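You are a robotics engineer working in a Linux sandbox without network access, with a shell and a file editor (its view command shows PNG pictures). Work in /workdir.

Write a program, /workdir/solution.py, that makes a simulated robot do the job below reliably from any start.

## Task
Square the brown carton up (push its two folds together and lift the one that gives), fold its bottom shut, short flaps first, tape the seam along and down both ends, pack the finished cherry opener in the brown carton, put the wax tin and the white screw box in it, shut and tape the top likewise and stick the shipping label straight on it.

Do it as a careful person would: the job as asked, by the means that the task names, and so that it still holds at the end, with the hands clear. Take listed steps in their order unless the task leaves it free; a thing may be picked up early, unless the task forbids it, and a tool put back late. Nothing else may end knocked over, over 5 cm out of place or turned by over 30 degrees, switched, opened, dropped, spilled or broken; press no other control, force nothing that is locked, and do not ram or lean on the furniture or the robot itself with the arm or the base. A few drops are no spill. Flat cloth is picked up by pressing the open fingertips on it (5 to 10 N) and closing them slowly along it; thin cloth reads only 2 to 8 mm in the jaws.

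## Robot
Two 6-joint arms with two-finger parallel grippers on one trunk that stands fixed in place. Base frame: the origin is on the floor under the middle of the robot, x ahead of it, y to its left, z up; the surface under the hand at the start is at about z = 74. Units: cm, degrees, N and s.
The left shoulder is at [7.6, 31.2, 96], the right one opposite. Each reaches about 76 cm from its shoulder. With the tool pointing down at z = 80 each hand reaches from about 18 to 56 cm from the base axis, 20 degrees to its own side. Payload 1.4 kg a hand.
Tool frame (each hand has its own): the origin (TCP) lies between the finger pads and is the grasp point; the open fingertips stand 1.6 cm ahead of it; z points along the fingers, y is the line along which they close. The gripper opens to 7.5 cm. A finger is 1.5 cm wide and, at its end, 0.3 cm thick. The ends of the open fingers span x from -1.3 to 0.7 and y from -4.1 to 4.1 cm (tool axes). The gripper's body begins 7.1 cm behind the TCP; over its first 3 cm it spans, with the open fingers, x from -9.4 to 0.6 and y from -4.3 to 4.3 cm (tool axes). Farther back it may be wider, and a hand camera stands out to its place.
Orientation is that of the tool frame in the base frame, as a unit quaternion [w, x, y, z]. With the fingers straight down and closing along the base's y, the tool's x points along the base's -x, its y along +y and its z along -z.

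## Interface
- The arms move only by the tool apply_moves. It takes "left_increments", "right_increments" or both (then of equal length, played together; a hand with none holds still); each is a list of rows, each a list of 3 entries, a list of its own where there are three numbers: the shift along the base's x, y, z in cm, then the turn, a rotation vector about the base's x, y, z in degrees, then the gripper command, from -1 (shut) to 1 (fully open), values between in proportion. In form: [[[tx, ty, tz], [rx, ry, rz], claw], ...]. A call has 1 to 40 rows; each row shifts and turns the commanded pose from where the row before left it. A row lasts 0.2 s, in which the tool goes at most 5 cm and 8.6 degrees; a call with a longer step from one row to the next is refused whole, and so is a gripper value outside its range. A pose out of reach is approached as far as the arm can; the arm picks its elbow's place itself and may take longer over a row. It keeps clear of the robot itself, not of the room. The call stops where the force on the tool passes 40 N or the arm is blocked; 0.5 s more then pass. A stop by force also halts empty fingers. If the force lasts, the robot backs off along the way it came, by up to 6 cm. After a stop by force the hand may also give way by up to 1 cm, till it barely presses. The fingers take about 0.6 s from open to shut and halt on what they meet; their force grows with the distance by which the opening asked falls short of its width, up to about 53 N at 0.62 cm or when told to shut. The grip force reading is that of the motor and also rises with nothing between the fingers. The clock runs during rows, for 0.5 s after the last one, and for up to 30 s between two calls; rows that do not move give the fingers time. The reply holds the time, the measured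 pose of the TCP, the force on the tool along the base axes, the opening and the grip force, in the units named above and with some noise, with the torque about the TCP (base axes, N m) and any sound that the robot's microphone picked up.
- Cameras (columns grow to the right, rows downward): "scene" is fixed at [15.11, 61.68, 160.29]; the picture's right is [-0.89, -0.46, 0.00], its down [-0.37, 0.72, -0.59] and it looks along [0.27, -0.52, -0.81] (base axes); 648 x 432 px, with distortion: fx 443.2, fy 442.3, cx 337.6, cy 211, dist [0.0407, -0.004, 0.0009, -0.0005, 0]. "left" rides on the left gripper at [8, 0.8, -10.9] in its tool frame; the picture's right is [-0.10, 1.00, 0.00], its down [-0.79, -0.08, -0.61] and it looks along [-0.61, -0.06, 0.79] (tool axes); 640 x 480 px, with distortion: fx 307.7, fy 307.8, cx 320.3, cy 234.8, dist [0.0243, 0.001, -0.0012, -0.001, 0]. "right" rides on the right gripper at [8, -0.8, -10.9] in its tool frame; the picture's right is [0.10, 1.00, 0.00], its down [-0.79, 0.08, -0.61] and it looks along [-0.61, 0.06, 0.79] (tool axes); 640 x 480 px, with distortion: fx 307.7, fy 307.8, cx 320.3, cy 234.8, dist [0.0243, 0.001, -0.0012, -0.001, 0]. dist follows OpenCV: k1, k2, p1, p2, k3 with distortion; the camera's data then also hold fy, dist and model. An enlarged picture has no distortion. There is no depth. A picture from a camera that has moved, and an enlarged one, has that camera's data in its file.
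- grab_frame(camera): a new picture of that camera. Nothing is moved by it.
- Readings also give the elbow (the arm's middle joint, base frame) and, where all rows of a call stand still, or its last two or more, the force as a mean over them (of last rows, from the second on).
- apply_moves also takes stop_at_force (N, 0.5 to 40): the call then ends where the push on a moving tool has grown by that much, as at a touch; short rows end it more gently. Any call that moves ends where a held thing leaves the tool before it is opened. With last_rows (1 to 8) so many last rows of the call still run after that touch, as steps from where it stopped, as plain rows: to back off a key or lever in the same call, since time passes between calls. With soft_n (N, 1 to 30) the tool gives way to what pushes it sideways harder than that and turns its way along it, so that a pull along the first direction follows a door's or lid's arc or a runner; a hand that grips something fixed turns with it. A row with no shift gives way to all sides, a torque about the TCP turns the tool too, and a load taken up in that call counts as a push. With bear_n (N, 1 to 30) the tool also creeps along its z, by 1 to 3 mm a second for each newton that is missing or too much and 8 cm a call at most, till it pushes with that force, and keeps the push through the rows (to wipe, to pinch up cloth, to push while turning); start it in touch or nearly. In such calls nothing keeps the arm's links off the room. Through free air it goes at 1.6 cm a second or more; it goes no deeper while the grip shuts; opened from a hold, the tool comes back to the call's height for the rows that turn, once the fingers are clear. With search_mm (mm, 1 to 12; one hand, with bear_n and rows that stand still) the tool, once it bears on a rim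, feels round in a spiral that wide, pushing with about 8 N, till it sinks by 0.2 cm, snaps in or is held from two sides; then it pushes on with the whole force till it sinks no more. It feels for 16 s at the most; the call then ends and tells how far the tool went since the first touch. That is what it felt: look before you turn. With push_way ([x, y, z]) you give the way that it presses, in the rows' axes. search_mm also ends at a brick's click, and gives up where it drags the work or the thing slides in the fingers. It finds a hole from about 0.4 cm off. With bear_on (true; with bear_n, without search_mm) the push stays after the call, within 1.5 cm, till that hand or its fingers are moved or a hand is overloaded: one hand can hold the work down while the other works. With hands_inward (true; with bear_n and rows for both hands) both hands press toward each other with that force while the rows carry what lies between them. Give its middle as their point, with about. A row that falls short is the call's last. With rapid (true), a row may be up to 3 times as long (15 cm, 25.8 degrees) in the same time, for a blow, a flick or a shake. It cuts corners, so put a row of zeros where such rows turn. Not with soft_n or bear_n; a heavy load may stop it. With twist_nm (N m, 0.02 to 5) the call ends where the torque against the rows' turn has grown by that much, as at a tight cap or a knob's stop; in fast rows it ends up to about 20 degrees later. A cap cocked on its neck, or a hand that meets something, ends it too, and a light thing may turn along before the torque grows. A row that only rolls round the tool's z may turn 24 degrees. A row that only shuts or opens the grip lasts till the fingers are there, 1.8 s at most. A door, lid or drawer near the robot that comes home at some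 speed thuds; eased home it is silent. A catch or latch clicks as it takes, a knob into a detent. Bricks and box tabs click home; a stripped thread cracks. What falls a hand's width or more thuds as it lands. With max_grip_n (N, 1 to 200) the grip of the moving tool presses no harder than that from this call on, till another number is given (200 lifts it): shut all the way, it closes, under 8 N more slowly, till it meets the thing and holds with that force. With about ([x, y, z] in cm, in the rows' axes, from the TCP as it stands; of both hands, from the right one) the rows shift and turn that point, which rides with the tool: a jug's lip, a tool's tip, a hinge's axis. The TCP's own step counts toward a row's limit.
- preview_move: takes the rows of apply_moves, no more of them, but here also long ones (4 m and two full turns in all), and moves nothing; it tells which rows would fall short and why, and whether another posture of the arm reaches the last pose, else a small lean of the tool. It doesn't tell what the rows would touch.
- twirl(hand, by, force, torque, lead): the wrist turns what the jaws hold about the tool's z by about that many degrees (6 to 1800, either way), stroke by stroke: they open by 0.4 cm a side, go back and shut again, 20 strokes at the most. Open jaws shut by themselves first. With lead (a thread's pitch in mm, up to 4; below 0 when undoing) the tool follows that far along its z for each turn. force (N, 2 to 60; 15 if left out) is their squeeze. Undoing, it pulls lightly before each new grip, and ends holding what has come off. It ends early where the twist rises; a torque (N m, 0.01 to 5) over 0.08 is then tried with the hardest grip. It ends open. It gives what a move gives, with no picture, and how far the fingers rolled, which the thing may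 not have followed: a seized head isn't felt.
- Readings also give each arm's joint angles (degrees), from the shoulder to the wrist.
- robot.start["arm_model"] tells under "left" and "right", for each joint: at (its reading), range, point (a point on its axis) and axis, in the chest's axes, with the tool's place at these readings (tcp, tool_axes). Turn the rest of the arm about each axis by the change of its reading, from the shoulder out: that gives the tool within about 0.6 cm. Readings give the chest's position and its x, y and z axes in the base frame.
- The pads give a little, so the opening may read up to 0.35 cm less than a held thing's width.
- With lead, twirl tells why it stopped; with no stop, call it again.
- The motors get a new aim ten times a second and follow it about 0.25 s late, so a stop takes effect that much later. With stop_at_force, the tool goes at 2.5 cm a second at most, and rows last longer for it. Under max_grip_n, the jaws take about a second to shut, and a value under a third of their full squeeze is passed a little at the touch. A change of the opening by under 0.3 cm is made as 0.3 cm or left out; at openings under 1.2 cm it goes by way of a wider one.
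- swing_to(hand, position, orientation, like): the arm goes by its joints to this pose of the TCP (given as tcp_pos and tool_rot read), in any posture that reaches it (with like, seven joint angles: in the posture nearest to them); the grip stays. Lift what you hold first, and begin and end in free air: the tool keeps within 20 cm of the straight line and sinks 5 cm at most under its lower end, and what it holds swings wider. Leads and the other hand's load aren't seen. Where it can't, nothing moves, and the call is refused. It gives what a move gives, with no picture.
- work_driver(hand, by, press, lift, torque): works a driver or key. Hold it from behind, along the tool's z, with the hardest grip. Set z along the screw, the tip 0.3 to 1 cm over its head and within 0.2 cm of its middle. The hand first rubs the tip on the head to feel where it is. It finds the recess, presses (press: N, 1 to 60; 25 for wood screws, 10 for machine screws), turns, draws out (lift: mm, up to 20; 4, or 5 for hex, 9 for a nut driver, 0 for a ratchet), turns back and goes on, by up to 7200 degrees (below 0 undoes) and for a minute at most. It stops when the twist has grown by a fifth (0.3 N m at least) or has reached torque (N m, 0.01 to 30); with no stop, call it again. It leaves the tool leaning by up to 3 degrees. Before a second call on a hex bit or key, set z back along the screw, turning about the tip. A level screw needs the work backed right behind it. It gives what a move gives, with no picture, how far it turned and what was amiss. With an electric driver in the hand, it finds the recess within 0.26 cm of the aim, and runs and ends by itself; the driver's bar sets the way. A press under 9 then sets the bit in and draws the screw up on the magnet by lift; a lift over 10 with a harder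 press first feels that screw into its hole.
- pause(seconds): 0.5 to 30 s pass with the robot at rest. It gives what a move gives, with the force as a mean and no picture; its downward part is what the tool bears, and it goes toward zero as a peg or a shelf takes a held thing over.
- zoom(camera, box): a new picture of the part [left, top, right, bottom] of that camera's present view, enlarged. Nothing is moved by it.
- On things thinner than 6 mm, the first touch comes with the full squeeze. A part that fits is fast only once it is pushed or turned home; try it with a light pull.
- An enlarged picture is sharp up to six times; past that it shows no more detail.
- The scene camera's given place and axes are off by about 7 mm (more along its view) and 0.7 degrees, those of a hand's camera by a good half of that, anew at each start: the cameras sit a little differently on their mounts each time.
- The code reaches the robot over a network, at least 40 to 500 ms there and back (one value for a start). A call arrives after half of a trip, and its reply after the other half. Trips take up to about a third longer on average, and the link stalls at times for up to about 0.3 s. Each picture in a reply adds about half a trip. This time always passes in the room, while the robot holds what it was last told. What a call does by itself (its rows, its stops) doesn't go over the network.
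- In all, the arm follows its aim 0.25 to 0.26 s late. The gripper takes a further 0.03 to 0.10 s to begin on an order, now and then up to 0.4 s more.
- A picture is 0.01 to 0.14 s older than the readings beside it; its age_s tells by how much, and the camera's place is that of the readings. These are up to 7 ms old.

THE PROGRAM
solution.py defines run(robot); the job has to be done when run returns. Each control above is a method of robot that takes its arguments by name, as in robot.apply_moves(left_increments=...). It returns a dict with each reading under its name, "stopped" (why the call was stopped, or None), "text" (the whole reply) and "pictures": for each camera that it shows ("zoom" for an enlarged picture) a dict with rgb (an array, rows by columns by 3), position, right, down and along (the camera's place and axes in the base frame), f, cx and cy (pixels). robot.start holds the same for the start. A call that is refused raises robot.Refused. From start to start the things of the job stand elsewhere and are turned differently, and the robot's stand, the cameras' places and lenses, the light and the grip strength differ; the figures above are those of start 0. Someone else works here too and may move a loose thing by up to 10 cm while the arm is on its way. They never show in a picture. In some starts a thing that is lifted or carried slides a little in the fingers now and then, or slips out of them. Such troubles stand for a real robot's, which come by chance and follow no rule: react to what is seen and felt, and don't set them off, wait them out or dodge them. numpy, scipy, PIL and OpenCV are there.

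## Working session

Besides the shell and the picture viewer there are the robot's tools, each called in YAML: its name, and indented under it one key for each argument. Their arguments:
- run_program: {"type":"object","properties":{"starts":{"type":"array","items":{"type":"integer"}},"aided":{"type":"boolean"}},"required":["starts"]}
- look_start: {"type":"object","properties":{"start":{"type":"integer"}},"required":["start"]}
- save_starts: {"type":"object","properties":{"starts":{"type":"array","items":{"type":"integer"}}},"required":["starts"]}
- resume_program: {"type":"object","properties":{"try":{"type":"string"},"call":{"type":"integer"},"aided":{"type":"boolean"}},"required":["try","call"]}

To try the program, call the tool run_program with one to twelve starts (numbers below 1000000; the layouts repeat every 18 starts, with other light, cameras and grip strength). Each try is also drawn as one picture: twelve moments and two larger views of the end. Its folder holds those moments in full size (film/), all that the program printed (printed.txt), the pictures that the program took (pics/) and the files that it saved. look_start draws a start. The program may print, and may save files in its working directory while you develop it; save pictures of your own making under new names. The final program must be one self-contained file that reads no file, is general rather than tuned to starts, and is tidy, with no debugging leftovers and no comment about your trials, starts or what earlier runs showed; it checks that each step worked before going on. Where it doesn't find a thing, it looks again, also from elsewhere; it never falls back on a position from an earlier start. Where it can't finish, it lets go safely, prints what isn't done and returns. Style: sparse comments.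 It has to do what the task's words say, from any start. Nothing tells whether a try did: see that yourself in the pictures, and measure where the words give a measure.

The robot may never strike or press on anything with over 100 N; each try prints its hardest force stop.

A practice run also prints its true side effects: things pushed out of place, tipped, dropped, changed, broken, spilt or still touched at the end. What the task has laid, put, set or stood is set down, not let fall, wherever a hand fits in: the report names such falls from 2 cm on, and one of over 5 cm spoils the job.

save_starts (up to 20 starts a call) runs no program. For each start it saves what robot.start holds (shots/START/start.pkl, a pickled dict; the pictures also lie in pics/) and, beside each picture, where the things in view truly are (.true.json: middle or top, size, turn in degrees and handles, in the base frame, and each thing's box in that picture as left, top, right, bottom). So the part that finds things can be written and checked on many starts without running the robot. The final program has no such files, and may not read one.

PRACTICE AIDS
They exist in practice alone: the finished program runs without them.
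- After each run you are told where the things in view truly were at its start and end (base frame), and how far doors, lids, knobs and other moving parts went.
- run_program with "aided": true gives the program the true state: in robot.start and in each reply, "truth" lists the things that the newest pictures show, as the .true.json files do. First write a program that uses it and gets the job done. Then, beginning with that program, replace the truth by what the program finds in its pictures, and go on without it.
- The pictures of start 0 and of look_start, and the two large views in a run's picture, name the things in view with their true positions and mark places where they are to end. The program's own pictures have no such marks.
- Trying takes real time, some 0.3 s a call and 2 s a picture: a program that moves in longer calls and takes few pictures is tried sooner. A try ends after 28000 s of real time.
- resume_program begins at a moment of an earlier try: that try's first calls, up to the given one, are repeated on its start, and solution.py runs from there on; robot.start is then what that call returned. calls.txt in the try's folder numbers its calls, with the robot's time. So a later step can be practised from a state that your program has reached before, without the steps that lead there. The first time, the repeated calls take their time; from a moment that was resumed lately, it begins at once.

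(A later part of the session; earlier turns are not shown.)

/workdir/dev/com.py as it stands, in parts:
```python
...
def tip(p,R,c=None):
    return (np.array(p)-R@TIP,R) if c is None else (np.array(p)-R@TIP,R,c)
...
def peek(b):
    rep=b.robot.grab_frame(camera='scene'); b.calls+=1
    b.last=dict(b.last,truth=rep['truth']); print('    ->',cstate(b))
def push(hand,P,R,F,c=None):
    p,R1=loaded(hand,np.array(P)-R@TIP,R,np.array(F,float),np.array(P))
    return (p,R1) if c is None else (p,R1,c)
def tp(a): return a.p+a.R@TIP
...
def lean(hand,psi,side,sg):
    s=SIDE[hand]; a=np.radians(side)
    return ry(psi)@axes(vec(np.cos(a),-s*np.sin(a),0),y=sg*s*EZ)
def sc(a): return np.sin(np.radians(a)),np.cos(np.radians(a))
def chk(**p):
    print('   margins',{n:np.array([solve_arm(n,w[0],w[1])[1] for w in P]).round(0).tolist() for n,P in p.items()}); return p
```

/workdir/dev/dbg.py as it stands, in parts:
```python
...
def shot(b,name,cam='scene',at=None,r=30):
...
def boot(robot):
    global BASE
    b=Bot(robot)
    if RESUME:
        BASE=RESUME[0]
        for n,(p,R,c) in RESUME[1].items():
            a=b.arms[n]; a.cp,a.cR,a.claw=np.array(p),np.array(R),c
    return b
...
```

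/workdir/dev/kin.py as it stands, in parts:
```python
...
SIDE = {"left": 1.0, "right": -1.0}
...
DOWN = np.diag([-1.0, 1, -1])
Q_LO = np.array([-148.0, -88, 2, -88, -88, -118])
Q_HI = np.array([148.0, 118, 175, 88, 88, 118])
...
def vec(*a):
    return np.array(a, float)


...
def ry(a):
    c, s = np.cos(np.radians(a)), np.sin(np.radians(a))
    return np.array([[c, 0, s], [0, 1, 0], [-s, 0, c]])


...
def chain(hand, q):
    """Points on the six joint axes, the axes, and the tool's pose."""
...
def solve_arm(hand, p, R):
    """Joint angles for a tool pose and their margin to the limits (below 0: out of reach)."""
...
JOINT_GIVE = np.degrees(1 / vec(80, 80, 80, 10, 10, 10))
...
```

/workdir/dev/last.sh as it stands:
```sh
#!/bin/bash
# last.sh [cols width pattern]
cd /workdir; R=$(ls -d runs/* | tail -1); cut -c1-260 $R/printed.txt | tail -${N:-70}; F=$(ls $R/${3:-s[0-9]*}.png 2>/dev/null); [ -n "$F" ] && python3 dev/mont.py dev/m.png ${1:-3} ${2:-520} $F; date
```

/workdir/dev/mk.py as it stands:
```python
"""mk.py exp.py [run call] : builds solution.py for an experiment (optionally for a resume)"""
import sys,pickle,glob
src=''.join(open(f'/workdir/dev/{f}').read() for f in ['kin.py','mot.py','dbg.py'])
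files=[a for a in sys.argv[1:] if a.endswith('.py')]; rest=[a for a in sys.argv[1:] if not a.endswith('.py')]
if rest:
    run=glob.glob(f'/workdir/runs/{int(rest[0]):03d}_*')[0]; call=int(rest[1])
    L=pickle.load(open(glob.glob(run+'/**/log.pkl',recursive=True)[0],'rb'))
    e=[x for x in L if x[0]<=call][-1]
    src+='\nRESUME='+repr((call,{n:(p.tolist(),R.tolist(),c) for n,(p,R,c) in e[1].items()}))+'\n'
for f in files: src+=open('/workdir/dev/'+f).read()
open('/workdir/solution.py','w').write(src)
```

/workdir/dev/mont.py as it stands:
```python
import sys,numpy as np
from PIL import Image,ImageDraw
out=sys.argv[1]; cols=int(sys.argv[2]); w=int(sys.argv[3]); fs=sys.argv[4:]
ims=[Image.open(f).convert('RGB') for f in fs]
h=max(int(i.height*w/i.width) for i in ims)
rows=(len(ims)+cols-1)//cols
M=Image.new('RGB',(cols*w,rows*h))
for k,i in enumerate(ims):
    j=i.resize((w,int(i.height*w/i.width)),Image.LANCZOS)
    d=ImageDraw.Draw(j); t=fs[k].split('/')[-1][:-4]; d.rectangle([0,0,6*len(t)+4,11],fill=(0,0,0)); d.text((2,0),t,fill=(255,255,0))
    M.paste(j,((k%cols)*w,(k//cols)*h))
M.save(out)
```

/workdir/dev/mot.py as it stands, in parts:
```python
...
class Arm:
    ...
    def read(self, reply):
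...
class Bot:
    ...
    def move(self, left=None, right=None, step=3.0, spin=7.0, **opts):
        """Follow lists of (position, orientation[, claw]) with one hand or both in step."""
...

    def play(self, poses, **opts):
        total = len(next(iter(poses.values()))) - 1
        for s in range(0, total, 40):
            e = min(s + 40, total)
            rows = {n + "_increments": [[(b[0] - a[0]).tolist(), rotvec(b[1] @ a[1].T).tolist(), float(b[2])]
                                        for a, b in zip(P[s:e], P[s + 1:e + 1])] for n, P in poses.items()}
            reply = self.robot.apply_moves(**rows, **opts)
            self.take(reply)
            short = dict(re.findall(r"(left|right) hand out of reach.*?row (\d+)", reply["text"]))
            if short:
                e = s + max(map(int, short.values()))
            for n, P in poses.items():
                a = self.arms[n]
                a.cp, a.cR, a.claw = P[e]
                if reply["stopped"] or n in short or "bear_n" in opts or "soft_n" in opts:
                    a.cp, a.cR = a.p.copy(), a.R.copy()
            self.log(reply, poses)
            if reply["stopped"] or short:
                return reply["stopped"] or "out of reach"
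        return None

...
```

View /workdir/dev/m.png

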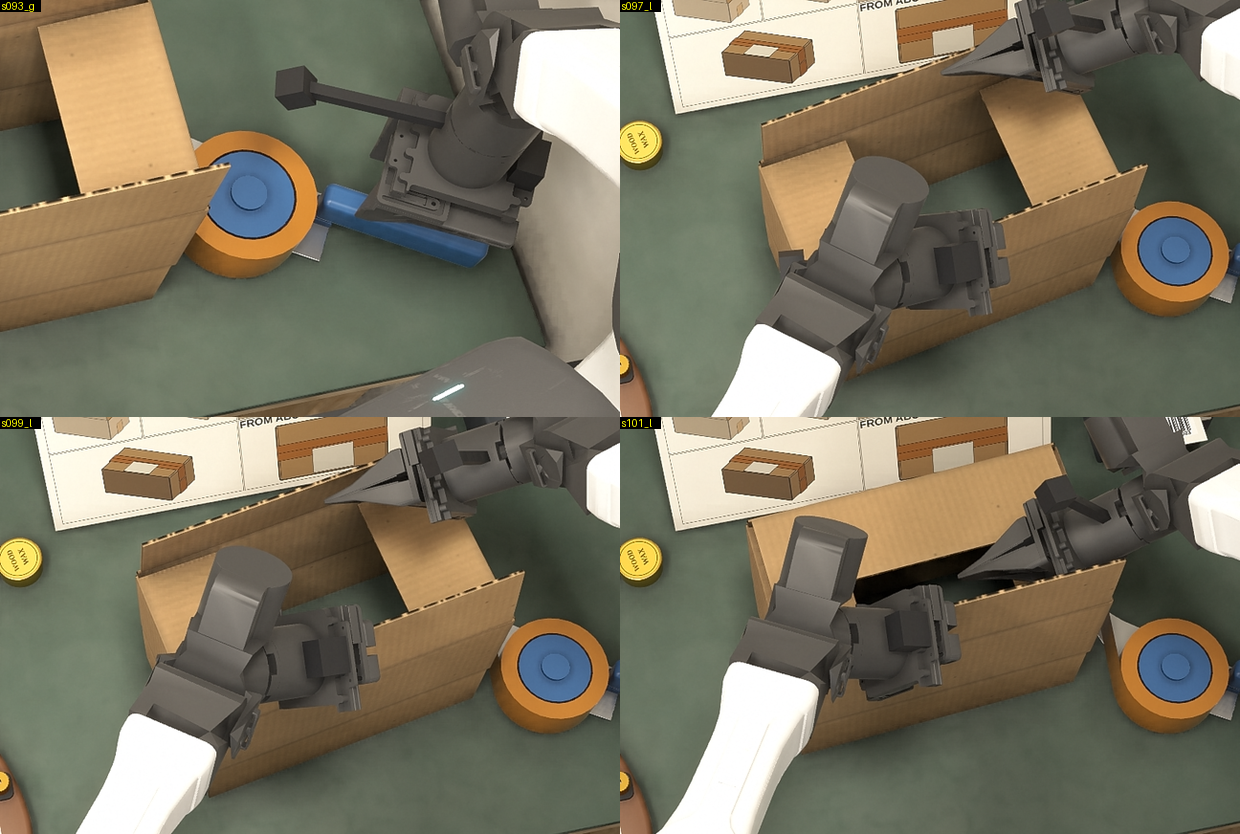

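```bash
cd /workdir && python3 - <<'E'
s=open('dev/mot.py').read()
s=s.replace('''    def play(self''','''    def glide(self, left=None, right=None, step=4.0, spin=8.0):
        """Like move, but straight in joint space, which never leaves the reach."""
        paths = {}
        count = max(len(left or ()), len(right or ()))
        for n, path in (("left", left), ("right", right)):
            if path:
                a = self.arms[n]
                q0, claw, paths[n] = solve_arm(n, a.cp, a.cR)[0], a.claw, []
                for k in range(count):
                    w = path[min(k, len(path) - 1)]
                    q1, claw = solve_arm(n, w[0], w[1])[0], w[2] if len(w) > 2 else claw
                    paths[n].append((q0, np.clip(q1, Q_LO, Q_HI), claw))
                    q0 = paths[n][-1][1]
        out = {n: [] for n in paths}
        for k in range(count):
            parts = int(np.ceil(max(np.linalg.norm(p[k][1] - p[k][0]) for p in paths.values()) / 13)) or 1
            for n, p in paths.items():
                q0, q1, claw = p[k]
                out[n] += [chain(n, q0 + (q1 - q0) * i / parts)[2:] + (claw,) for i in range(1, parts + 1)]
        return self.move(step=step, spin=spin, **out)

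    def play(self''')
open('dev/mot.py','w').write(s)
E
cat > dev/exp8.py <<'E'
def run(robot):
    b=boot(robot)
    C=vec(38.45,0.2,94.6)
    H=('left','right')
    b.glide(right=[(vec(34,-29,98),lean('right',75,0,-1)),(vec(38,-26,106),ry(-40)@DOWN),tip(C+vec(0,-14,11),lean('right',70,45,1))],left=[tip(C+vec(0,12,11),lean('left',75,50,1))])
    def lf(h,a,F=2.5):
        s,c=sc(a); rho=np.interp(a,[0,90],[6.5,5.6]); k=SIDE[h]
        return push(h,C+vec(-k*(8.2-rho*s+0.6*c),k*np.interp(a,[30,90],[0,4]),rho*c+0.5*s),lean(h,np.interp(a,[0,90],[65 if k>0 else 85,88]),50,1),F*vec(k*c,0,-s))
    up=lambda w,d:(w[0]+d,w[1])
    b.move(**chk(**{h:[tip(C+vec(0,SIDE[h]*8,10.5),lean(h,75,50,1),-1),up(lf(h,0,0),vec(-1.5*SIDE[h],0,3.5)),up(lf(h,0,0),vec(-1.5*SIDE[h],0,0))] for h in H}))
    for A in [(0,15,30),(45,60,),(75,88,)]:
        b.move(**{h:[lf(h,a) for a in A] for h in H},step=1)
        shot(b,'l','scene',C,28)
    RL=lean('left',90,50,1)
    b.move(left=[push('left',C+vec(-2.6*(1-f),4,0.8),RL,(0,0,-3),-1+2*f) for f in np.linspace(0,1,6)])
    b.move(left=[push('left',C+vec(0,4,0.4),RL,(0,0,-9))],step=0.6)
    shot(b,'l','scene',C,28)
    b.move(right=[tip(C+vec(2,-14,6),lean('right',75,45,1))])
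    shot(b,'l','scene',C,28)
E
python3 dev/mk.py com.py exp8.py 23 93
```

```text
(no output)
```

resume_program:
  try: "runs/023_start9"
  call: 93
  aided: true

```text
start 9: the program ran to its end; ended at 194 s after 14 calls; force stops 0; side effects: carton back bottom is still touched; carton front bottom is still touched; picture: runs/024_start9/film.png
truly, at the start (base frame, cm): brown carton middle [39.5, 12.2, 74.2], turned -90.0 degrees; finished cherry opener middle [39.0, 39.0, 76.0], turned 180.0 degrees; brown carton inside top [34.0, 12.2, 82.6], turned -90.0 degrees; wax tin middle [60.0, 28.4, 75.1], turned 12.0 degrees; white screw box middle [68.7, 40.5, 75.0], turned -148.0 degrees; shipping label middle [64.5, -29.0, 81.5], turned -90.0 degrees; brown carton back bottom flap middle [29.2, -4.2, 75.1], turned to 0.0 degrees (shut 90.0, open 0.0); brown carton back wall middle [39.5, -4.2, 75.1], turned to 178.0 degrees (shut 90.0, open 0.0); brown carton front bottom flap middle [29.2, 12.2, 74.2], turned to 0.0 degrees (shut 90.0, open 0.0); brown carton back top flap middle [49.8, -4.2, 75.1], turned to 0.0 degrees (shut 90.0, open 0.0); brown carton left bottom flap middle [29.6, 19.0, 74.9], turned to 0.0 degrees (shut 90.0, open 0.0); wax rag middle [53.5, 69.3, 90.1], its own corners [[42.7, 79.8, 90.1], [42.8, 59.1, 90.1], [63.7, 59.1, 90.1], [63.6, 79.9, 90.1]], 100% lying open; brown carton left wall middle [39.5, 19.0, 74.9], turned to 2.0 degrees (shut 90.0, open 0.0); brown carton front top flap middle [49.8, 12.2, 74.2], turned to 0.0 degrees (shut 90.0, open 0.0); blue tape gun middle [40.4, -32.6, 76.9], turned 10.0 degrees; brown carton left top flap middle [49.4, 19.0, 74.9], turned to 0.0 degrees (shut 90.0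, open 0.0)
truly, at the end (base frame, cm): brown carton middle [36.8, 2.0, 88.4], turned -142.0 degrees; finished cherry opener middle [39.0, 39.0, 76.0], turned 180.0 degrees; brown carton inside top [42.0, -4.6, 93.9], turned -142.0 degrees; wax tin middle [60.0, 28.4, 75.1], turned 12.0 degrees; white screw box middle [68.7, 40.5, 75.0], turned -148.0 degrees; shipping label middle [64.5, -29.0, 81.5], turned -90.0 degrees; brown carton back bottom flap middle [46.0, -10.6, 98.4], turned to 18.3 degrees (shut 90.0, open 0.0); brown carton front bottom flap middle [37.5, 1.1, 98.5], turned to 15.8 degrees (shut 90.0, open 0.0); brown carton right bottom flap middle [33.3, -11.8, 93.6], turned to 96.4 degrees (shut 90.0, open 0.0); brown carton back wall middle [46.8, -11.6, 88.4], turned to 92.3 degrees (shut 90.0, open 0.0); brown carton left bottom flap middle [50.3, 2.1, 93.9], turned to 92.5 degrees (shut 90.0, open 0.0); brown carton front top flap middle [36.8, 1.9, 78.1], turned to 0.5 degrees (shut 90.0, open 0.0); brown carton right wall middle [29.9, -14.3, 88.4], turned to 87.7 degrees (shut 90.0, open 0.0); brown carton left wall middle [53.7, 4.6, 88.4], turned to 87.7 degrees (shut 90.0, open 0.0); brown carton back top flap middle [46.7, -11.6, 78.1], turned to 1.0 degrees (shut 90.0, open 0.0); brown carton right top flap middle [30.0, -14.2, 78.5], turned to 1.3 degrees (shut 90.0, open 0.0)
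truly, parts that move: brown carton back bottom flap turns from 90 (shut) to 0 (open) degrees: 0 at the start, 0 to 33.6 on the way, 18.3 at the end; brown carton back wall turns from 90 (shut) to 0 (open) degrees: 178 at the start, 89.4 to 178 on the way, 92.3 at the end; brown carton front bottom flap turns from 90 (shut) to 0 (open) degrees: 0 at the start, 0 to 29.8 on the way, 15.8 at the end; brown carton back top flap turns from 90 (shut) to 0 (open) degrees: 0 at the start, 0 to 5 on the way, 1 at the end; brown carton left bottom flap turns from 90 (shut) to 0 (open) degrees: 0 at the start, 0 to 92.7 on the way, 92.5 at the end; brown carton left wall turns from 90 (shut) to 0 (open) degrees: 2 at the start, 2 to 90.6 on the way, 87.7 at the end; brown carton front top flap turns from 90 (shut) to 0 (open) degrees: 0 at the start, -4.4 to 0.6 on the way, 0.5 at the end; brown carton left top flap turns from 90 (shut) to 0 (open) degrees: 0 at the start, 0 to 1.2 on the way, 1.2 at the end
```

```bash
cd /workdir && dev/last.sh 3 520
```

```text
#94 t175 L[38.2 13.6 106.1] e[0. -0. -0.3] r0.9 F[1. 0. -0.] o0.0 R[38.3 -14.9 106.5] e[0.2 0.2 0.1] r0.3 F[-3. 0. -2.] o4.89  
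   margins {'left': [39.0, 56.0, 48.0], 'right': [39.0, 11.0, 23.0]}
#95 t178 L[27.8 1.6 101.8] e[-0. -0. -0.] r0.8 F[1. -1. 1.] o0.0 R[49.1 -1.1 101.3] e[0.4 0.1 -0.6] r0.8 F[6. 2. 2.] o0.0  
#96 t181 L[31.2 1.5 101.5] e[-2.2 -0.6 0.7] r5.8 F[-7. 2. 1.] o0.0 R[46.1 -1.2 101.6] e[3.7 0.2 1.5] r8.9 F[4. 0. 2.] o0.0  
    -> 98 l C[30.3, 0.2, 88.4] y-93.0 t90 lw=91 lb=93 rb=97 fb=12 bb=16 lt=1 ft=0 bt=1 
#99 t184 L[32.6 2.2 100.1] e[-2.6 -2. 2.2] r8.6 F[-8. -1. 5.] o0.0 R[44.9 -2.3 101. ] e[4.2 1.3 3.4] r13.1 F[6. 2. 6.] o0.0  
    -> 100 l C[31.2, 0.6, 88.4] y-96.0 t90 lw=88 lb=92 rb=97 fb=18 bb=30 rt=0 ft=-0 bt=1 
#101 t186 L[33.3 4. 97.8] e[-2.1 -2. 2.8] r8.1 F[-10. -0. 6.] o0.0 R[45.5 -3.8 100. ] e[5. 1.9 5.1] r16.6 F[5. 2. 7.] o0.0  
    -> 102 l C[32.2, 1.0, 88.4] y-100.0 t90 lw=88 lb=92 rb=97 fb=22 bb=33 lt=1 ft=-1 bt=2 
#103 t189 L[32.6 4.5 98.2] e[-5.4 -1.8 3.3] r13.4 F[-14. 2. 10.] o7.34  
#104 t191 L[32.6 4.5 98. ] e[-4.2 -3.2 6. ] r14.9 F[-12. 2. 18.] o7.34  
    -> 105 l C[34.3, 1.2, 88.4] y-106.0 t90 lw=88 lb=92 rb=97 fb=30 bb=34 rt=1 ft=-4 bt=5 
#106 t193 R[41.1 -15.3 101.4] e[0.9 -0.1 -0.1] r2.0 F[4. 0. 2.] o0.0  
    -> 107 l C[36.8, 2.0, 88.4] y-141.0 t90 lw=88 lb=92 rb=96 fb=16 bb=18 rt=1 ft=0 bt=1 
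                                                                                                                                                                                                                                                                    
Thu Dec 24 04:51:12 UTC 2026
```

View /workdir/dev/m.png

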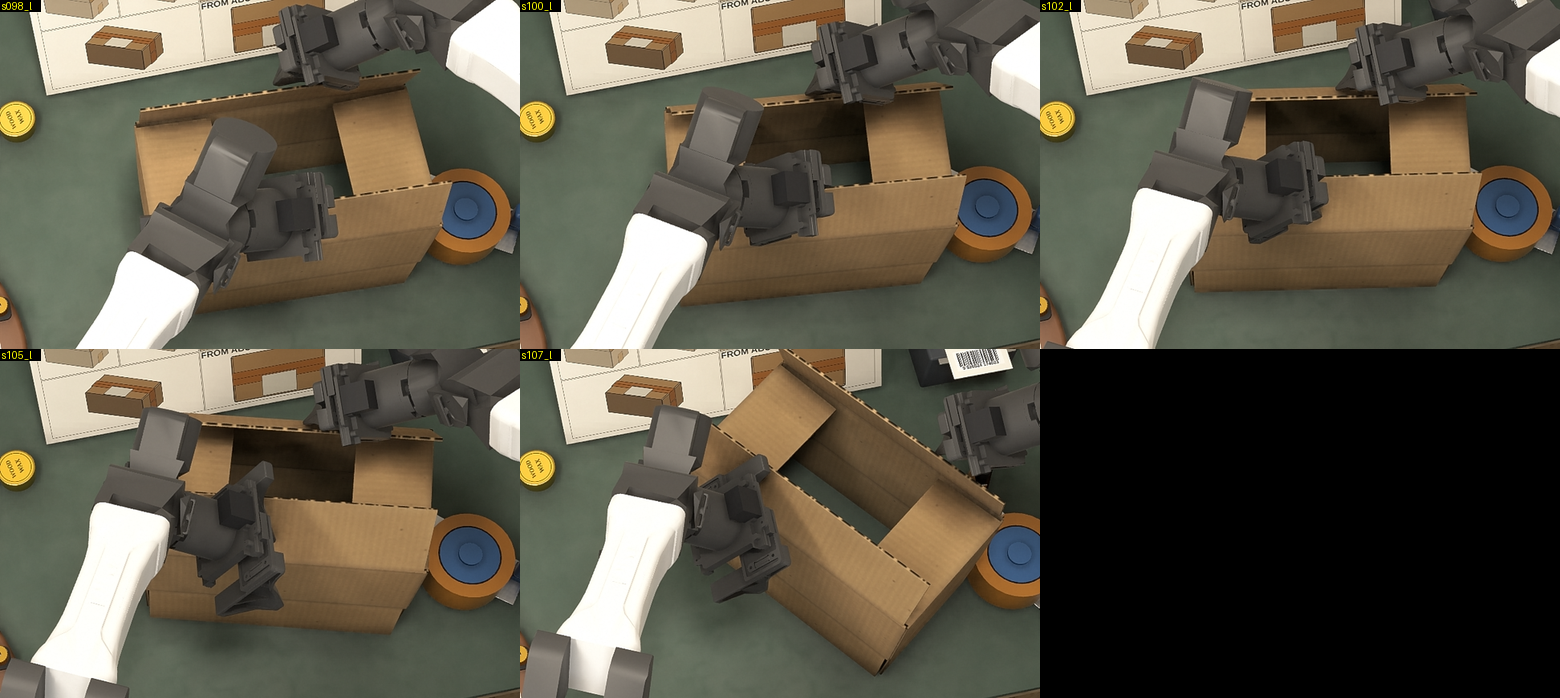

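```bash
cd /workdir && cat > dev/exp8.py <<'E'
def run(robot):
    b=boot(robot)
    C=vec(38.45,0.2,94.6)
    H=('left','right')
    def lf(h,a,F=None):
        s,c=sc(a); rho=np.interp(a,[0,90],[6.7,6.3]); k=SIDE[h]
        F=np.interp(a,[0,10,25,90],[2,5,6.5,7]) if F is None else F
        return push(h,C+vec(-k*(8.2-rho*s+0.6*c),k*np.interp(a,[30,80],[0,3.5]),rho*c+0.5*s),lean(h,np.interp(a,[0,90],[65 if k>0 else 85,88]),np.interp(a,[30,90],[42,48]),1),F*vec(k*c,0,-s))
    up=lambda w,d:(w[0]+d,w[1])
    b.move(**chk(**{h:[tip(C+vec(0,SIDE[h]*8,10.5),lean(h,75,50,1),-1),tip(C+vec(-10.3*SIDE[h],0,9.7),lean(h,70,45,1)),up(lf(h,0,0),vec(-1.5*SIDE[h],0,0))] for h in H}))
    for A in [(0,10,20),(30,40),(50,60,),(70,80,90,)]:
        b.move(**{h:[lf(h,a) for a in A] for h in H},step=0.8)
        shot(b,'l','scene',C,28)
    RL=lean('left',90,48,1)
    b.move(left=[push('left',C+vec(-1.9*(1-f),3.5,0.6),RL,(0,0,-7),-1+f) for f in np.linspace(0,1,6)])
    b.move(left=[push('left',C+vec(0,3.5,0.4),RL,(0,0,-17))],step=0.6)
    shot(b,'l','scene',C,28)
    b.move(right=[tip(C+vec(2,-4,1),lean('right',85,48,1)),tip(C+vec(2,-14,6),lean('right',75,45,1))],step=1)
    shot(b,'l','scene',C,28)
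E
python3 dev/mk.py com.py exp8.py 24 94
```

```text
(no output)
```

resume_program:
  try: "runs/024_start9"
  call: 94
  aided: true

```text
start 9: the program ran to its end; ended at 202 s after 15 calls; force stops 0; side effects: carton front bottom is still touched; carton back bottom is still touched; picture: runs/025_start9/film.png
truly, at the start (base frame, cm): brown carton middle [39.5, 12.2, 74.2], turned -90.0 degrees; finished cherry opener middle [39.0, 39.0, 76.0], turned 180.0 degrees; brown carton inside top [34.0, 12.2, 82.6], turned -90.0 degrees; wax tin middle [60.0, 28.4, 75.1], turned 12.0 degrees; white screw box middle [68.7, 40.5, 75.0], turned -148.0 degrees; shipping label middle [64.5, -29.0, 81.5], turned -90.0 degrees; brown carton back bottom flap middle [29.2, -4.2, 75.1], turned to 0.0 degrees (shut 90.0, open 0.0); brown carton back wall middle [39.5, -4.2, 75.1], turned to 178.0 degrees (shut 90.0, open 0.0); brown carton front bottom flap middle [29.2, 12.2, 74.2], turned to 0.0 degrees (shut 90.0, open 0.0); brown carton back top flap middle [49.8, -4.2, 75.1], turned to 0.0 degrees (shut 90.0, open 0.0); brown carton left bottom flap middle [29.6, 19.0, 74.9], turned to 0.0 degrees (shut 90.0, open 0.0); wax rag middle [53.5, 69.3, 90.1], its own corners [[42.7, 79.8, 90.1], [42.8, 59.1, 90.1], [63.7, 59.1, 90.1], [63.6, 79.9, 90.1]], 100% lying open; brown carton left wall middle [39.5, 19.0, 74.9], turned to 2.0 degrees (shut 90.0, open 0.0); brown carton front top flap middle [49.8, 12.2, 74.2], turned to 0.0 degrees (shut 90.0, open 0.0); blue tape gun middle [40.4, -32.6, 76.9], turned 10.0 degrees; brown carton left top flap middle [49.4, 19.0, 74.9], turned to 0.0 degrees (shut 90.0, open 0.0)
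truly, at the end (base frame, cm): brown carton middle [27.1, 0.6, 88.3], turned -97.0 degrees; finished cherry opener middle [39.0, 39.0, 76.0], turned 180.0 degrees; brown carton inside top [35.5, -0.4, 93.8], turned -97.0 degrees; wax tin middle [60.0, 28.4, 75.1], turned 12.0 degrees; white screw box middle [68.7, 40.5, 75.0], turned -148.0 degrees; shipping label middle [64.5, -29.0, 81.5], turned -90.0 degrees; brown carton left bottom flap middle [36.6, 10.2, 93.8], turned to 92.6 degrees (shut 90.0, open 0.0); brown carton front bottom flap middle [31.3, 0.1, 94.4], turned to 90.4 degrees (shut 90.0, open 0.0); brown carton back bottom flap middle [42.5, -1.9, 98.5], turned to 17.1 degrees (shut 90.0, open 0.0); brown carton right bottom flap middle [34.2, -11.7, 93.5], turned to 96.7 degrees (shut 90.0, open 0.0); brown carton left wall middle [37.3, 14.3, 88.3], turned to 87.6 degrees (shut 90.0, open 0.0); brown carton back wall middle [43.8, -2.1, 88.4], turned to 92.4 degrees (shut 90.0, open 0.0); brown carton right wall middle [33.6, -15.8, 88.3], turned to 87.6 degrees (shut 90.0, open 0.0); brown carton left top flap middle [37.4, 14.2, 78.5], turned to 1.2 degrees (shut 90.0, open 0.0); brown carton front top flap middle [27.9, 0.5, 78.1], turned to 9.8 degrees (shut 90.0, open 0.0); brown carton back top flap middle [43.9, -2.1, 78.1], turned to -0.4 degrees (shut 90.0, open 0.0)
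truly, parts that move: brown carton back bottom flap turns from 90 (shut) to 0 (open) degrees: 0 at the start, 0 to 31.6 on the way, 17.1 at the end; brown carton back wall turns from 90 (shut) to 0 (open) degrees: 178 at the start, 91.3 to 178 on the way, 92.4 at the end; brown carton front bottom flap turns from 90 (shut) to 0 (open) degrees: 0 at the start, 0 to 90.4 on the way, 90.4 at the end; brown carton back top flap turns from 90 (shut) to 0 (open) degrees: 0 at the start, -2.1 to 1.1 on the way, -0.4 at the end; brown carton left bottom flap turns from 90 (shut) to 0 (open) degrees: 0 at the start, 0 to 92.7 on the way, 92.6 at the end; brown carton left wall turns from 90 (shut) to 0 (open) degrees: 2 at the start, 2 to 88.7 on the way, 87.6 at the end; brown carton front top flap turns from 90 (shut) to 0 (open) degrees: 0 at the start, -0.3 to 9.8 on the way, 9.8 at the end; brown carton left top flap turns from 90 (shut) to 0 (open) degrees: 0 at the start, 0 to 1.2 on the way, 1.2 at the end
```

```bash
cd /workdir && dev/last.sh 3 520
```

```text
   margins {'left': [39.0, 52.0, 55.0], 'right': [39.0, 34.0, 11.0]}
#95 t178 L[27.8 1.5 102.2] e[0.1 0. -0. ] r1.0 F[2. -2. 1.] o0.0 R[48.9 -0.8 102.5] e[0.3 0.3 0.2] r0.9 F[-6. -2. -2.] o0.0  
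#96 t182 L[31.3 1.6 102.2] e[-2.8 -0.7 0.1] r6.7 F[-9. 1. 2.] o0.0 R[44.9 -1. 101.5] e[4. 0.3 1.1] r9.3 F[12. 2. 3.] o0.0  
    -> 98 l C[30.0, 0.4, 88.4] y-92.0 t90 lw=89 lb=93 rb=97 fb=15 bb=19 lt=1 ft=0 bt=1 
#99 t185 L[33.3 1.6 101.4] e[-2.3 -1.8 1.6] r7.3 F[-7. -1. 3.] o0.0 R[44.2 -1.2 101.3] e[5.4 1.4 2.9] r15.0 F[7. 3. 5.] o0.0  
    -> 100 l C[30.0, 0.4, 88.4] y-92.0 t90 lw=89 lb=93 rb=97 fb=33 bb=24 ft=1 bt=0 
#101 t188 L[34.6 3.6 99.1] e[-1.4 -1.7 2.1] r6.0 F[-3. -2. 7.] o0.0 R[43.7 -1.9 100.7] e[5.6 2.6 4.6] r18.3 F[7. 3. 8.] o0.0  
    -> 102 l C[29.8, 0.4, 88.4] y-92.0 t90 lw=88 lb=93 rb=97 fb=56 bb=29 lt=1 ft=2 bt=-0 
#103 t191 L[36.2 5.5 95.7] e[1.1 -1.3 2.7] r6.5 F[-0. 2. 7.] o0.0 R[43. -3.8 98.7] e[4. 2.5 5.8] r14.7 F[2. 2. 15.] o0.0  
    -> 104 l C[28.0, 0.5, 88.3] y-95.0 t90 lw=88 lb=93 rb=97 fb=90 bb=31 lt=1 ft=7 bt=-2 
#105 t194 L[36.7 5.4 95.7] e[-0.5 -1.3 2.6] r5.0 F[-8. 1. 7.] o3.77  
#106 t196 L[36.6 5.5 95.5] e[1.6 -3.8 6.2] r14.3 F[-1. -1. 18.] o3.78  
    -> 107 l C[28.3, 0.5, 88.4] y-95.0 t90 lw=88 lb=93 rb=97 fb=90 bb=32 lt=1 ft=5 bt=-0 
#108 t201 R[41.1 -14.7 101.7] e[0.9 0.4 0.2] r1.5 F[-2. 1. -2.] o0.0  
    -> 109 l C[27.1, 0.6, 88.3] y-97.0 t90 lw=88 lb=93 rb=97 fb=90 bb=17 lt=1 ft=10 bt=-0 
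                                                                                                                                                                                                                                                                    
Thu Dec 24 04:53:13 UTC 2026
```

View /workdir/dev/m.png

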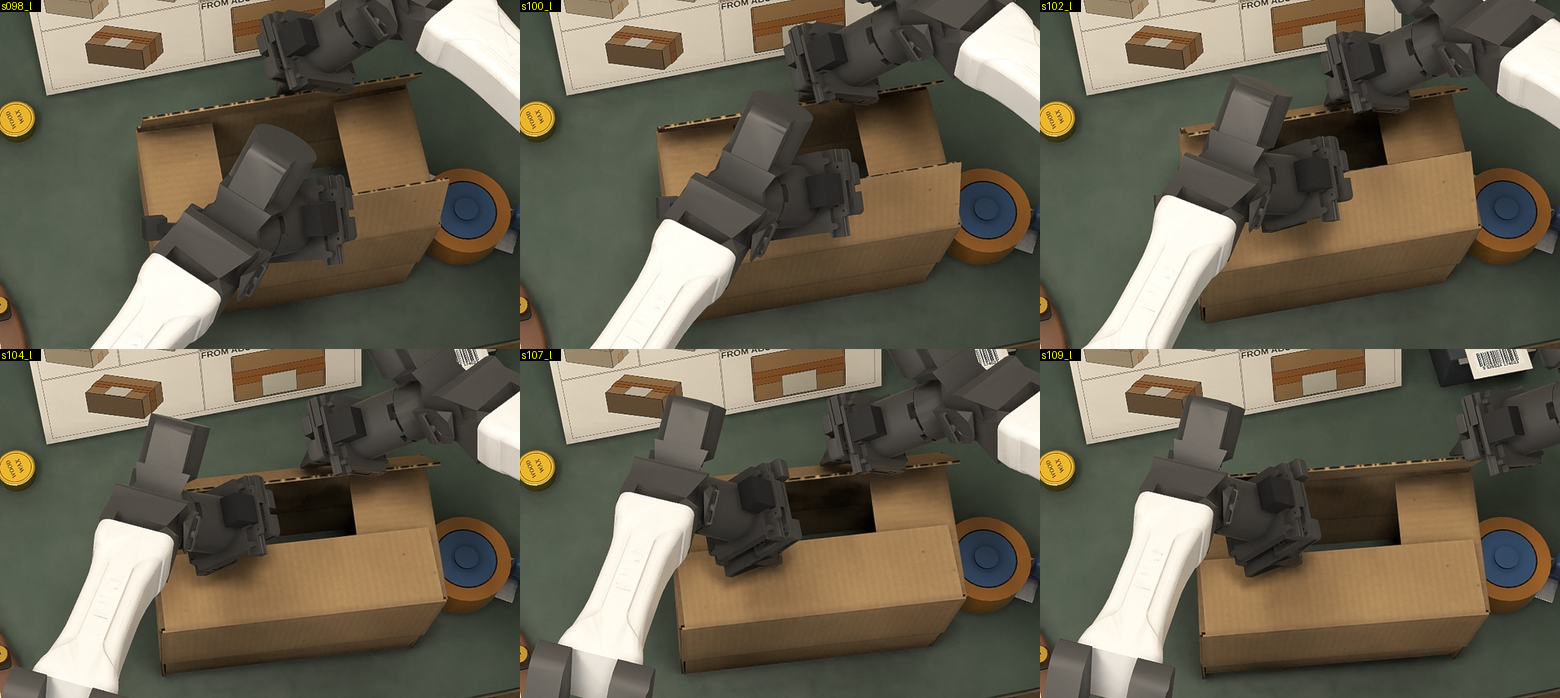

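```bash
cd /workdir && cat > dev/exp8.py <<'E'
def run(robot):
    b=boot(robot)
    C=vec(38.45,0.2,94.6)
    H=('left','right')
    M=lambda a: np.interp(a,[0,10,25,90],[2,5,7,7])
    def lf(h,a,F,v):
        s,c=sc(a); rho=np.interp(a,[0,90],[6.7,6.3]); k=SIDE[h]
        return push(h,C+vec(-k*(8.2-rho*s+0.6*c),v,rho*c+0.5*s),lean(h,np.interp(a,[0,90],[65 if k>0 else 85,88]),np.interp(a,[30,90],[42,48]),1),F)
    up=lambda w,d:(w[0]+d,w[1])
    b.move(**chk(**{h:[tip(C+vec(0,SIDE[h]*8,10.5),lean(h,75,50,1),-1),tip(C+vec(-10.3*SIDE[h],0,9.7),lean(h,70,45,1)),up(lf(h,0,(0,0,0),0),vec(-1.5*SIDE[h],0,0))] for h in H}))
    for A in [(0,10,20),(30,40),(50,60,),(70,80,90,)]:
        b.move(right=[lf('right',a,M(a)*vec(-sc(a)[1],0,-sc(a)[0]),np.interp(a,[40,85],[0,-5])) for a in A],left=[lf('left',min(a,15),M(a)*vec(sc(a)[1],0,0),0) for a in A],step=0.8)
        peek(b)
    shot(b,'l','scene',C,28)
    for A in [(15,20),(30,40),(50,60,),(70,80,90,)]:
        b.move(left=[lf('left',a,M(a)*vec(sc(a)[1],0,-sc(a)[0])*(a>15),np.interp(a,[40,85],[0,2])) for a in A],right=[lf('right',90,vec(-M(a)*sc(a)[1]*(a>15),0,-13),-5) for a in A],step=0.8)
        peek(b)
    shot(b,'l','scene',C,28)
    RL=lean('left',90,48,1)
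    b.move(left=[push('left',C+vec(-1.9*(1-f),2,0.6),RL,(1,0,-7),-1+f) for f in np.linspace(0,1,6)])
    b.move(left=[push('left',C+vec(0,2,0.4),RL,(0,0,-17))],step=0.6)
    shot(b,'l','scene',C,28)
    b.move(right=[tip(C+vec(2,-5,1),lean('right',85,48,1)),tip(C+vec(2,-14,6),lean('right',75,45,1))],step=1)
    shot(b,'l','scene',C,28)
    shot(b,'l','left')
    shot(b,'l','right')
E
python3 dev/mk.py com.py exp8.py 24 94
```

```text
(no output)
```

resume_program:
  try: "runs/024_start9"
  call: 94
  aided: true

```text
start 9: the program ran to its end; ended at 223 s after 27 calls; force stops 1, the hardest at 40 N; side effects: carton left bottom is still touched; carton back bottom is still touched; carton front bottom is still touched; picture: runs/026_start9/film.png
truly, at the start (base frame, cm): brown carton middle [39.5, 12.2, 74.2], turned -90.0 degrees; finished cherry opener middle [39.0, 39.0, 76.0], turned 180.0 degrees; brown carton inside top [34.0, 12.2, 82.6], turned -90.0 degrees; wax tin middle [60.0, 28.4, 75.1], turned 12.0 degrees; white screw box middle [68.7, 40.5, 75.0], turned -148.0 degrees; shipping label middle [64.5, -29.0, 81.5], turned -90.0 degrees; brown carton back bottom flap middle [29.2, -4.2, 75.1], turned to 0.0 degrees (shut 90.0, open 0.0); brown carton back wall middle [39.5, -4.2, 75.1], turned to 178.0 degrees (shut 90.0, open 0.0); brown carton front bottom flap middle [29.2, 12.2, 74.2], turned to 0.0 degrees (shut 90.0, open 0.0); brown carton back top flap middle [49.8, -4.2, 75.1], turned to 0.0 degrees (shut 90.0, open 0.0); brown carton left bottom flap middle [29.6, 19.0, 74.9], turned to 0.0 degrees (shut 90.0, open 0.0); wax rag middle [53.5, 69.3, 90.1], its own corners [[42.7, 79.8, 90.1], [42.8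, 59.1, 90.1], [63.7, 59.1, 90.1], [63.6, 79.9, 90.1]], 100% lying open; brown carton left wall middle [39.5, 19.0, 74.9], turned to 2.0 degrees (shut 90.0, open 0.0); brown carton front top flap middle [49.8, 12.2, 74.2], turned to 0.0 degrees (shut 90.0, open 0.0); blue tape gun middle [40.4, -32.6, 76.9], turned 10.0 degrees; brown carton left top flap middle [49.4, 19.0, 74.9], turned to 0.0 degrees (shut 90.0, open 0.0)
truly, at the end (base frame, cm): brown carton middle [23.9, 6.5, 88.4], turned -116.0 degrees; finished cherry opener middle [39.0, 39.0, 76.0], turned 180.0 degrees; brown carton inside top [31.5, 2.8, 93.9], turned -116.0 degrees; wax tin middle [60.0, 28.4, 75.1], turned 12.0 degrees; white screw box middle [68.7, 40.5, 75.0], turned -148.0 degrees; shipping label middle [64.5, -29.0, 81.5], turned -90.0 degrees; brown carton back wall middle [39.1, -0.8, 88.4], turned to 89.5 degrees (shut 90.0, open 0.0); brown carton left bottom flap middle [36.4, 12.7, 93.5], turned to 97.4 degrees (shut 90.0, open 0.0); brown carton back bottom flap middle [39.8, -1.2, 98.6], turned to -10.1 degrees (shut 90.0, open 0.0); brown carton front bottom flap middle [27.7, 4.6, 94.4], turned to 90.6 degrees (shut 90.0, open 0.0); brown carton left wall middle [38.2, 16.4, 88.4], turned to 90.5 degrees (shut 90.0, open 0.0); brown carton back top flap middle [39.2, -0.9, 78.1], turned to -1.9 degrees (shut 90.0, open 0.0); brown carton right bottom flap middle [26.6, -7.0, 93.6], turned to 96.2 degrees (shut 90.0, open 0.0); brown carton front top flap middle [24.0, 6.4, 78.1], turned to 1.9 degrees (shut 90.0, open 0.0); brown carton right wall middle [24.8, -10.8, 88.4], turned to 90.5 degrees (shut 90.0, open 0.0); brown carton right top flap middle [24.8, -10.7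, 78.5], turned to 0.6 degrees (shut 90.0, open 0.0)
truly, parts that move: brown carton back bottom flap turns from 90 (shut) to 0 (open) degrees: 0 at the start, -10.1 to 35.1 on the way, -10.1 at the end; brown carton back wall turns from 90 (shut) to 0 (open) degrees: 178 at the start, 88.9 to 178 on the way, 89.5 at the end; brown carton front bottom flap turns from 90 (shut) to 0 (open) degrees: 0 at the start, 0 to 90.6 on the way, 90.6 at the end; brown carton back top flap turns from 90 (shut) to 0 (open) degrees: 0 at the start, -6.1 to 1.1 on the way, -1.9 at the end; brown carton left bottom flap turns from 90 (shut) to 0 (open) degrees: 0 at the start, 0 to 97.4 on the way, 97.4 at the end; brown carton left wall turns from 90 (shut) to 0 (open) degrees: 2 at the start, 2 to 91.1 on the way, 90.5 at the end; brown carton front top flap turns from 90 (shut) to 0 (open) degrees: 0 at the start, -0.3 to 7.1 on the way, 1.9 at the end; brown carton left top flap turns from 90 (shut) to 0 (open) degrees: 0 at the start, 0 to 1.2 on the way, 1.2 at the end
```

```bash
cd /workdir && dev/last.sh 3 520
```

```text
   margins {'left': [39.0, 52.0, 55.0], 'right': [39.0, 34.0, 11.0]}
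#95 t178 L[27.8 1.5 102.2] e[0.1 0. -0. ] r1.0 F[2. -2. 1.] o0.0 R[48.9 -0.8 102.5] e[0.3 0.3 0.2] r0.9 F[-6. -2. -2.] o0.0  
#96 t182 L[30.9 1.5 102.3] e[-3.1 -0.2 -1.4] r8.1 F[-10. 1. -2.] o0.0 R[44.9 -1.1 101.6] e[4.2 0.2 1.2] r9.9 F[13. 2. 5.] o0.0  
    -> C[30.0, 0.4, 88.4] y-93.0 t90 lw=90 lb=93 rb=97 fb=12 bb=18 ft=0 bt=1 
#98 t184 L[31. 1.5 102.3] e[-2.8 -0.2 -1.2] r7.5 F[-6. 1. -0.] o0.0 R[44.2 -1.2 101.3] e[5.6 0.8 3.1] r15.0 F[8. -0. 6.] o0.0  
    -> C[29.9, 0.4, 88.4] y-93.0 t90 lw=90 lb=93 rb=97 fb=13 bb=23 ft=1 bt=1 
#100 t186 L[30.8 1.5 102.3] e[-2.1 -0.1 -0.7] r5.4 F[-4. 1. 3.] o0.0 R[43.9 -2.2 100.6] e[5.9 2.5 4.5] r18.5 F[7. 4. 8.] o0.0  
    -> C[29.9, 0.3, 88.4] y-93.0 t90 lw=89 lb=93 rb=97 fb=12 bb=29 ft=1 bt=0 
#102 t190 L[29.9 1.2 102.1] e[-1.2 -0.3 0.1] r3.0 F[-5. 2. -0.] o0.0 R[44.1 -4.8 98.6] e[5.1 2.9 5.7] r17.6 F[4. 5. 12.] o0.0  
    -> C[29.6, 0.2, 88.4] y-94.0 t90 lw=88 lb=93 rb=97 fb=8 bb=35 ft=2 bt=-1 
    -> 105 l C[29.6, 0.2, 88.4] y-94.0 t90 lw=88 lb=93 rb=97 fb=8 bb=35 rt=0 ft=2 bt=-1 
#106 t194 L[29.5 1.1 101.9] e[0. 0. 0.] r0.0 F[-1. -0. 0.] o0.0 R[45.8 -4. 100.3] e[0. 0. 0.] r0.0 F[1. 0. 2.] o0.0 stopped in row 9 (right hand): the arm was blocked; the commanded pose is now the measured one {'stopped in row 9 (right hand)': 'the arm was bl
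    -> C[29.9, 0.2, 88.4] y-95.0 t90 lw=90 lb=93 rb=97 fb=1 bb=26 rt=0 ft=1 bt=-0 
#108 t201 L[33.4 1.4 101. ] e[0. 0. 0.] r0.0 F[-3. 0. 2.] o0.0 R[46.1 -4.8 99. ] e[0. 0. 0.] r0.0 F[2. -0. 1.] o0.0 stopped in row 23 (right hand): the arm was blocked; the commanded pose is now the measured one {'stopped in row 23 (right hand)': 'the arm was 
    -> C[30.5, 0.9, 88.4] y-100.0 t90 lw=90 lb=92 rb=96 fb=33 bb=33 rt=1 ft=0 bt=0 
#110 t207 L[34.4 2.4 98.1] e[-1.7 -1.8 1.3] r5.5 F[-8. -1. 5.] o0.0 R[44.2 -6.4 95.9] e[8.9 2.8 5.4] r25.3 F[13. 0. 17.] o0.0  
    -> C[29.6, 1.3, 88.3] y-104.0 t90 lw=89 lb=92 rb=96 fb=64 bb=34 rt=1 ft=7 bt=-6 
#112 t209 L[36.5 3.3 96.6] e[0. 0. 0.] r0.0 F[-0. 0. 3.] o0.0 R[41.5 -7.6 92.7] e[0. 0. 0.] r0.0 F[-0. 1. -0.] o0.0 stopped in row 6 (right hand): the force on the tool passed its limit at 40 N (the readings are from after the stop); the commanded pose is now 
    -> C[26.8, 4.4, 88.4] y-116.0 t90 lw=88 lb=93 rb=96 fb=68 bb=18 rt=1 ft=2 bt=-1 
    -> 114 l C[26.8, 4.4, 88.4] y-116.0 t90 lw=88 lb=93 rb=96 fb=68 bb=18 ft=2 bt=-1 
#115 t213 L[37.2 4.6 94.3] e[-0.6 -0.7 1.2] r2.8 F[-4. 1. 5.] o3.63  
#116 t216 L[37. 4.9 93. ] e[2.1 -3.1 3.9] r12.5 F[-2. 0. 12.] o3.61  
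    -> 117 l C[24.1, 6.0, 88.4] y-115.0 t90 lw=91 lb=92 rb=96 fb=84 bb=-4 ft=2 bt=-2 
#118 t220 R[39.5 -15.3 100.7] e[-0.7 -0.2 -0.8] r3.1 F[0. -0. 1.] o0.0  
    -> 119 l C[23.9, 6.5, 88.4] y-116.0 t90 lw=90 lb=97 rb=96 fb=90 bb=-10 ft=2 bt=-2 
    -> 120 l C[23.9, 6.5, 88.4] y-116.0 t90 lw=90 lb=97 rb=96 fb=90 bb=-10 ft=2 bt=-2 
    -> 121 l C[23.9, 6.5, 88.4] y-116.0 t90 lw=90 lb=97 rb=96 fb=91 bb=-10 rt=1 ft=2 bt=-2 
                                                                                                                                                                                                                                                                    
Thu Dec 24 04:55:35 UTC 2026
```

View /workdir/dev/m.png

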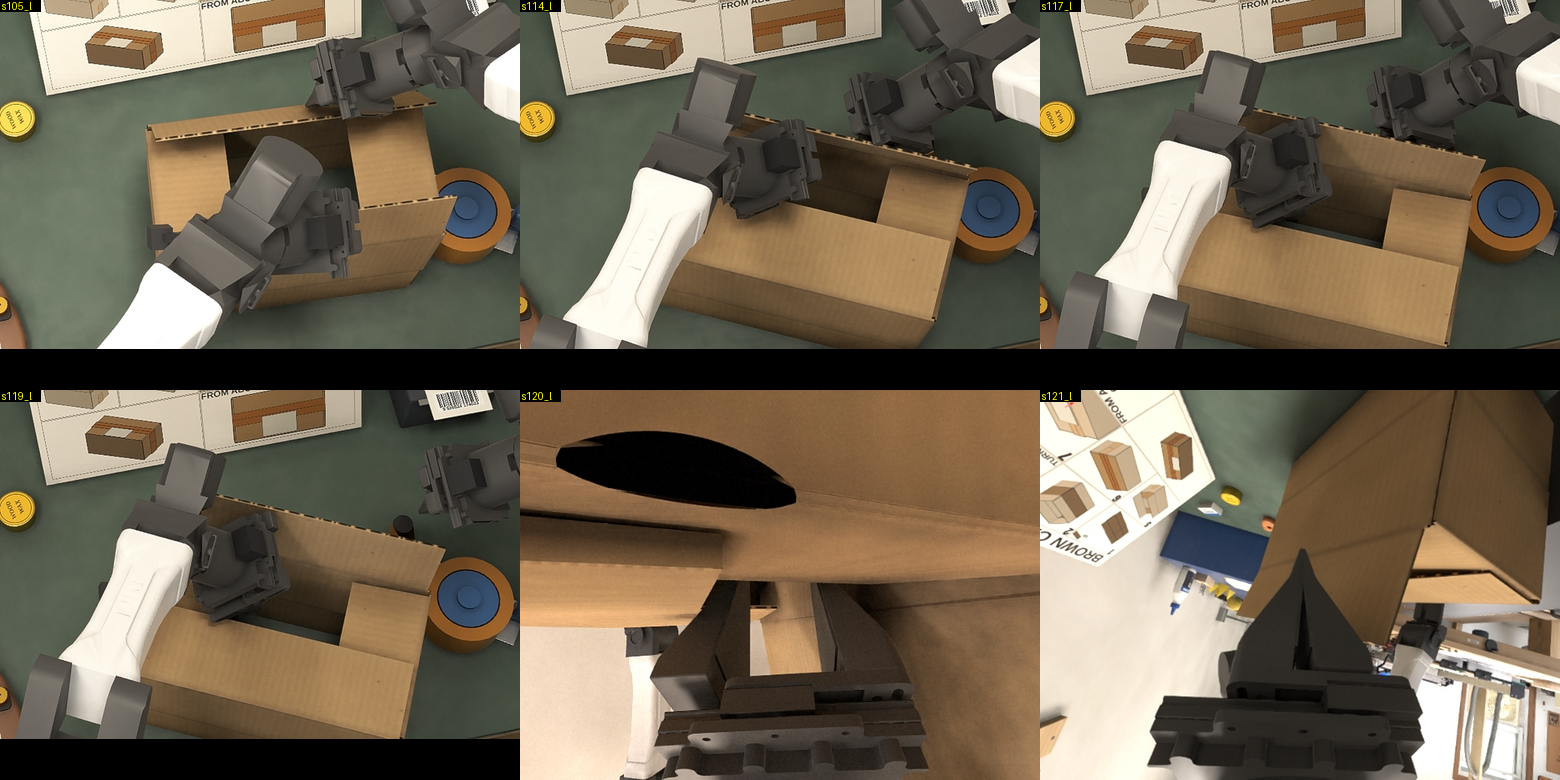

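```bash
cd /workdir && cat >> dev/com.py <<'E'
def felt(a,at):
    qc=solve_arm(a.name,a.cp,a.cR)[0]; pts,ax,_,_=chain(a.name,a.q)
    w=1/vec(0.5,0.8,0.8,0.08,0.08,0.08)
    J=np.cross(ax,(at-pts)/100)
    return np.linalg.lstsq(J*w[:,None],(qc-a.q)/JOINT_GIVE*w,rcond=None)[0]
E
cat > dev/exp8.py <<'E'
def run(robot):
    b=boot(robot)
    C=vec(38.45,0.2,94.6)
    H=('left','right')
    def lf(h,a,F,v):
        s,c=sc(a); rho=np.interp(a,[0,90],[6.8,6.3]); k=SIDE[h]
        return push(h,C+vec(-k*(8.2-rho*s+0.5*c),v,rho*c+0.5*s),lean(h,np.interp(a,[0,90],[65 if k>0 else 85,88]),np.interp(a,[30,90],[42,45]),1),F)
    def ang(h):
        d=tp(b.arms[h])-C; return np.degrees(np.arctan2(SIDE[h]*d[0]+8.2,d[2]))+4
    def rep():
        print('      ang',round(ang('left')),round(ang('right')),'felt',felt(b.L,tp(b.L)),felt(b.R,tp(b.R))); peek(b)
    up=lambda w,d:(w[0]+d,w[1])
    b.move(**{h:[tip(C+vec(0,SIDE[h]*8,10.5),lean(h,75,50,1),-1),tip(C+vec(-10.3*SIDE[h],0,9.7),lean(h,70,45,1)),up(lf(h,0,(0,0,0),0),vec(-1.5*SIDE[h],0,0))] for h in H})
    F=3; a=0
    for i in range(14):
        s,c=sc(a)
        b.move(right=[lf('right',a,F*vec(-c,0,-s),np.interp(a,[50,85],[0,-5]))],left=[lf('left',min(a,12),F*vec(c,0,0),0)],step=1.2)
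        print('   a',a,'F',F); rep()
        m=ang('right')
        if m>86: break
        F=np.clip(F+0.25*(a-m),4,14); a=min(90,m+12)
    shot(b,'l','scene',C,28)
    F=5; a=8
    for i in range(14):
        s,c=sc(a)
        b.move(left=[lf('left',a,F*vec(c,0,-s),np.interp(a,[50,85],[0,2]))],right=[lf('right',90,vec(-F*c,0,-14),-5)],step=1.2)
        print('   a',a,'F',F); rep()
        m=ang('left')
        if m>86: break
        F=np.clip(F+0.25*(a-m),4,14); a=min(90,m+12)
    shot(b,'l','scene',C,28)
E
python3 dev/mk.py com.py exp8.py 24 94
```

```text
(no output)
```

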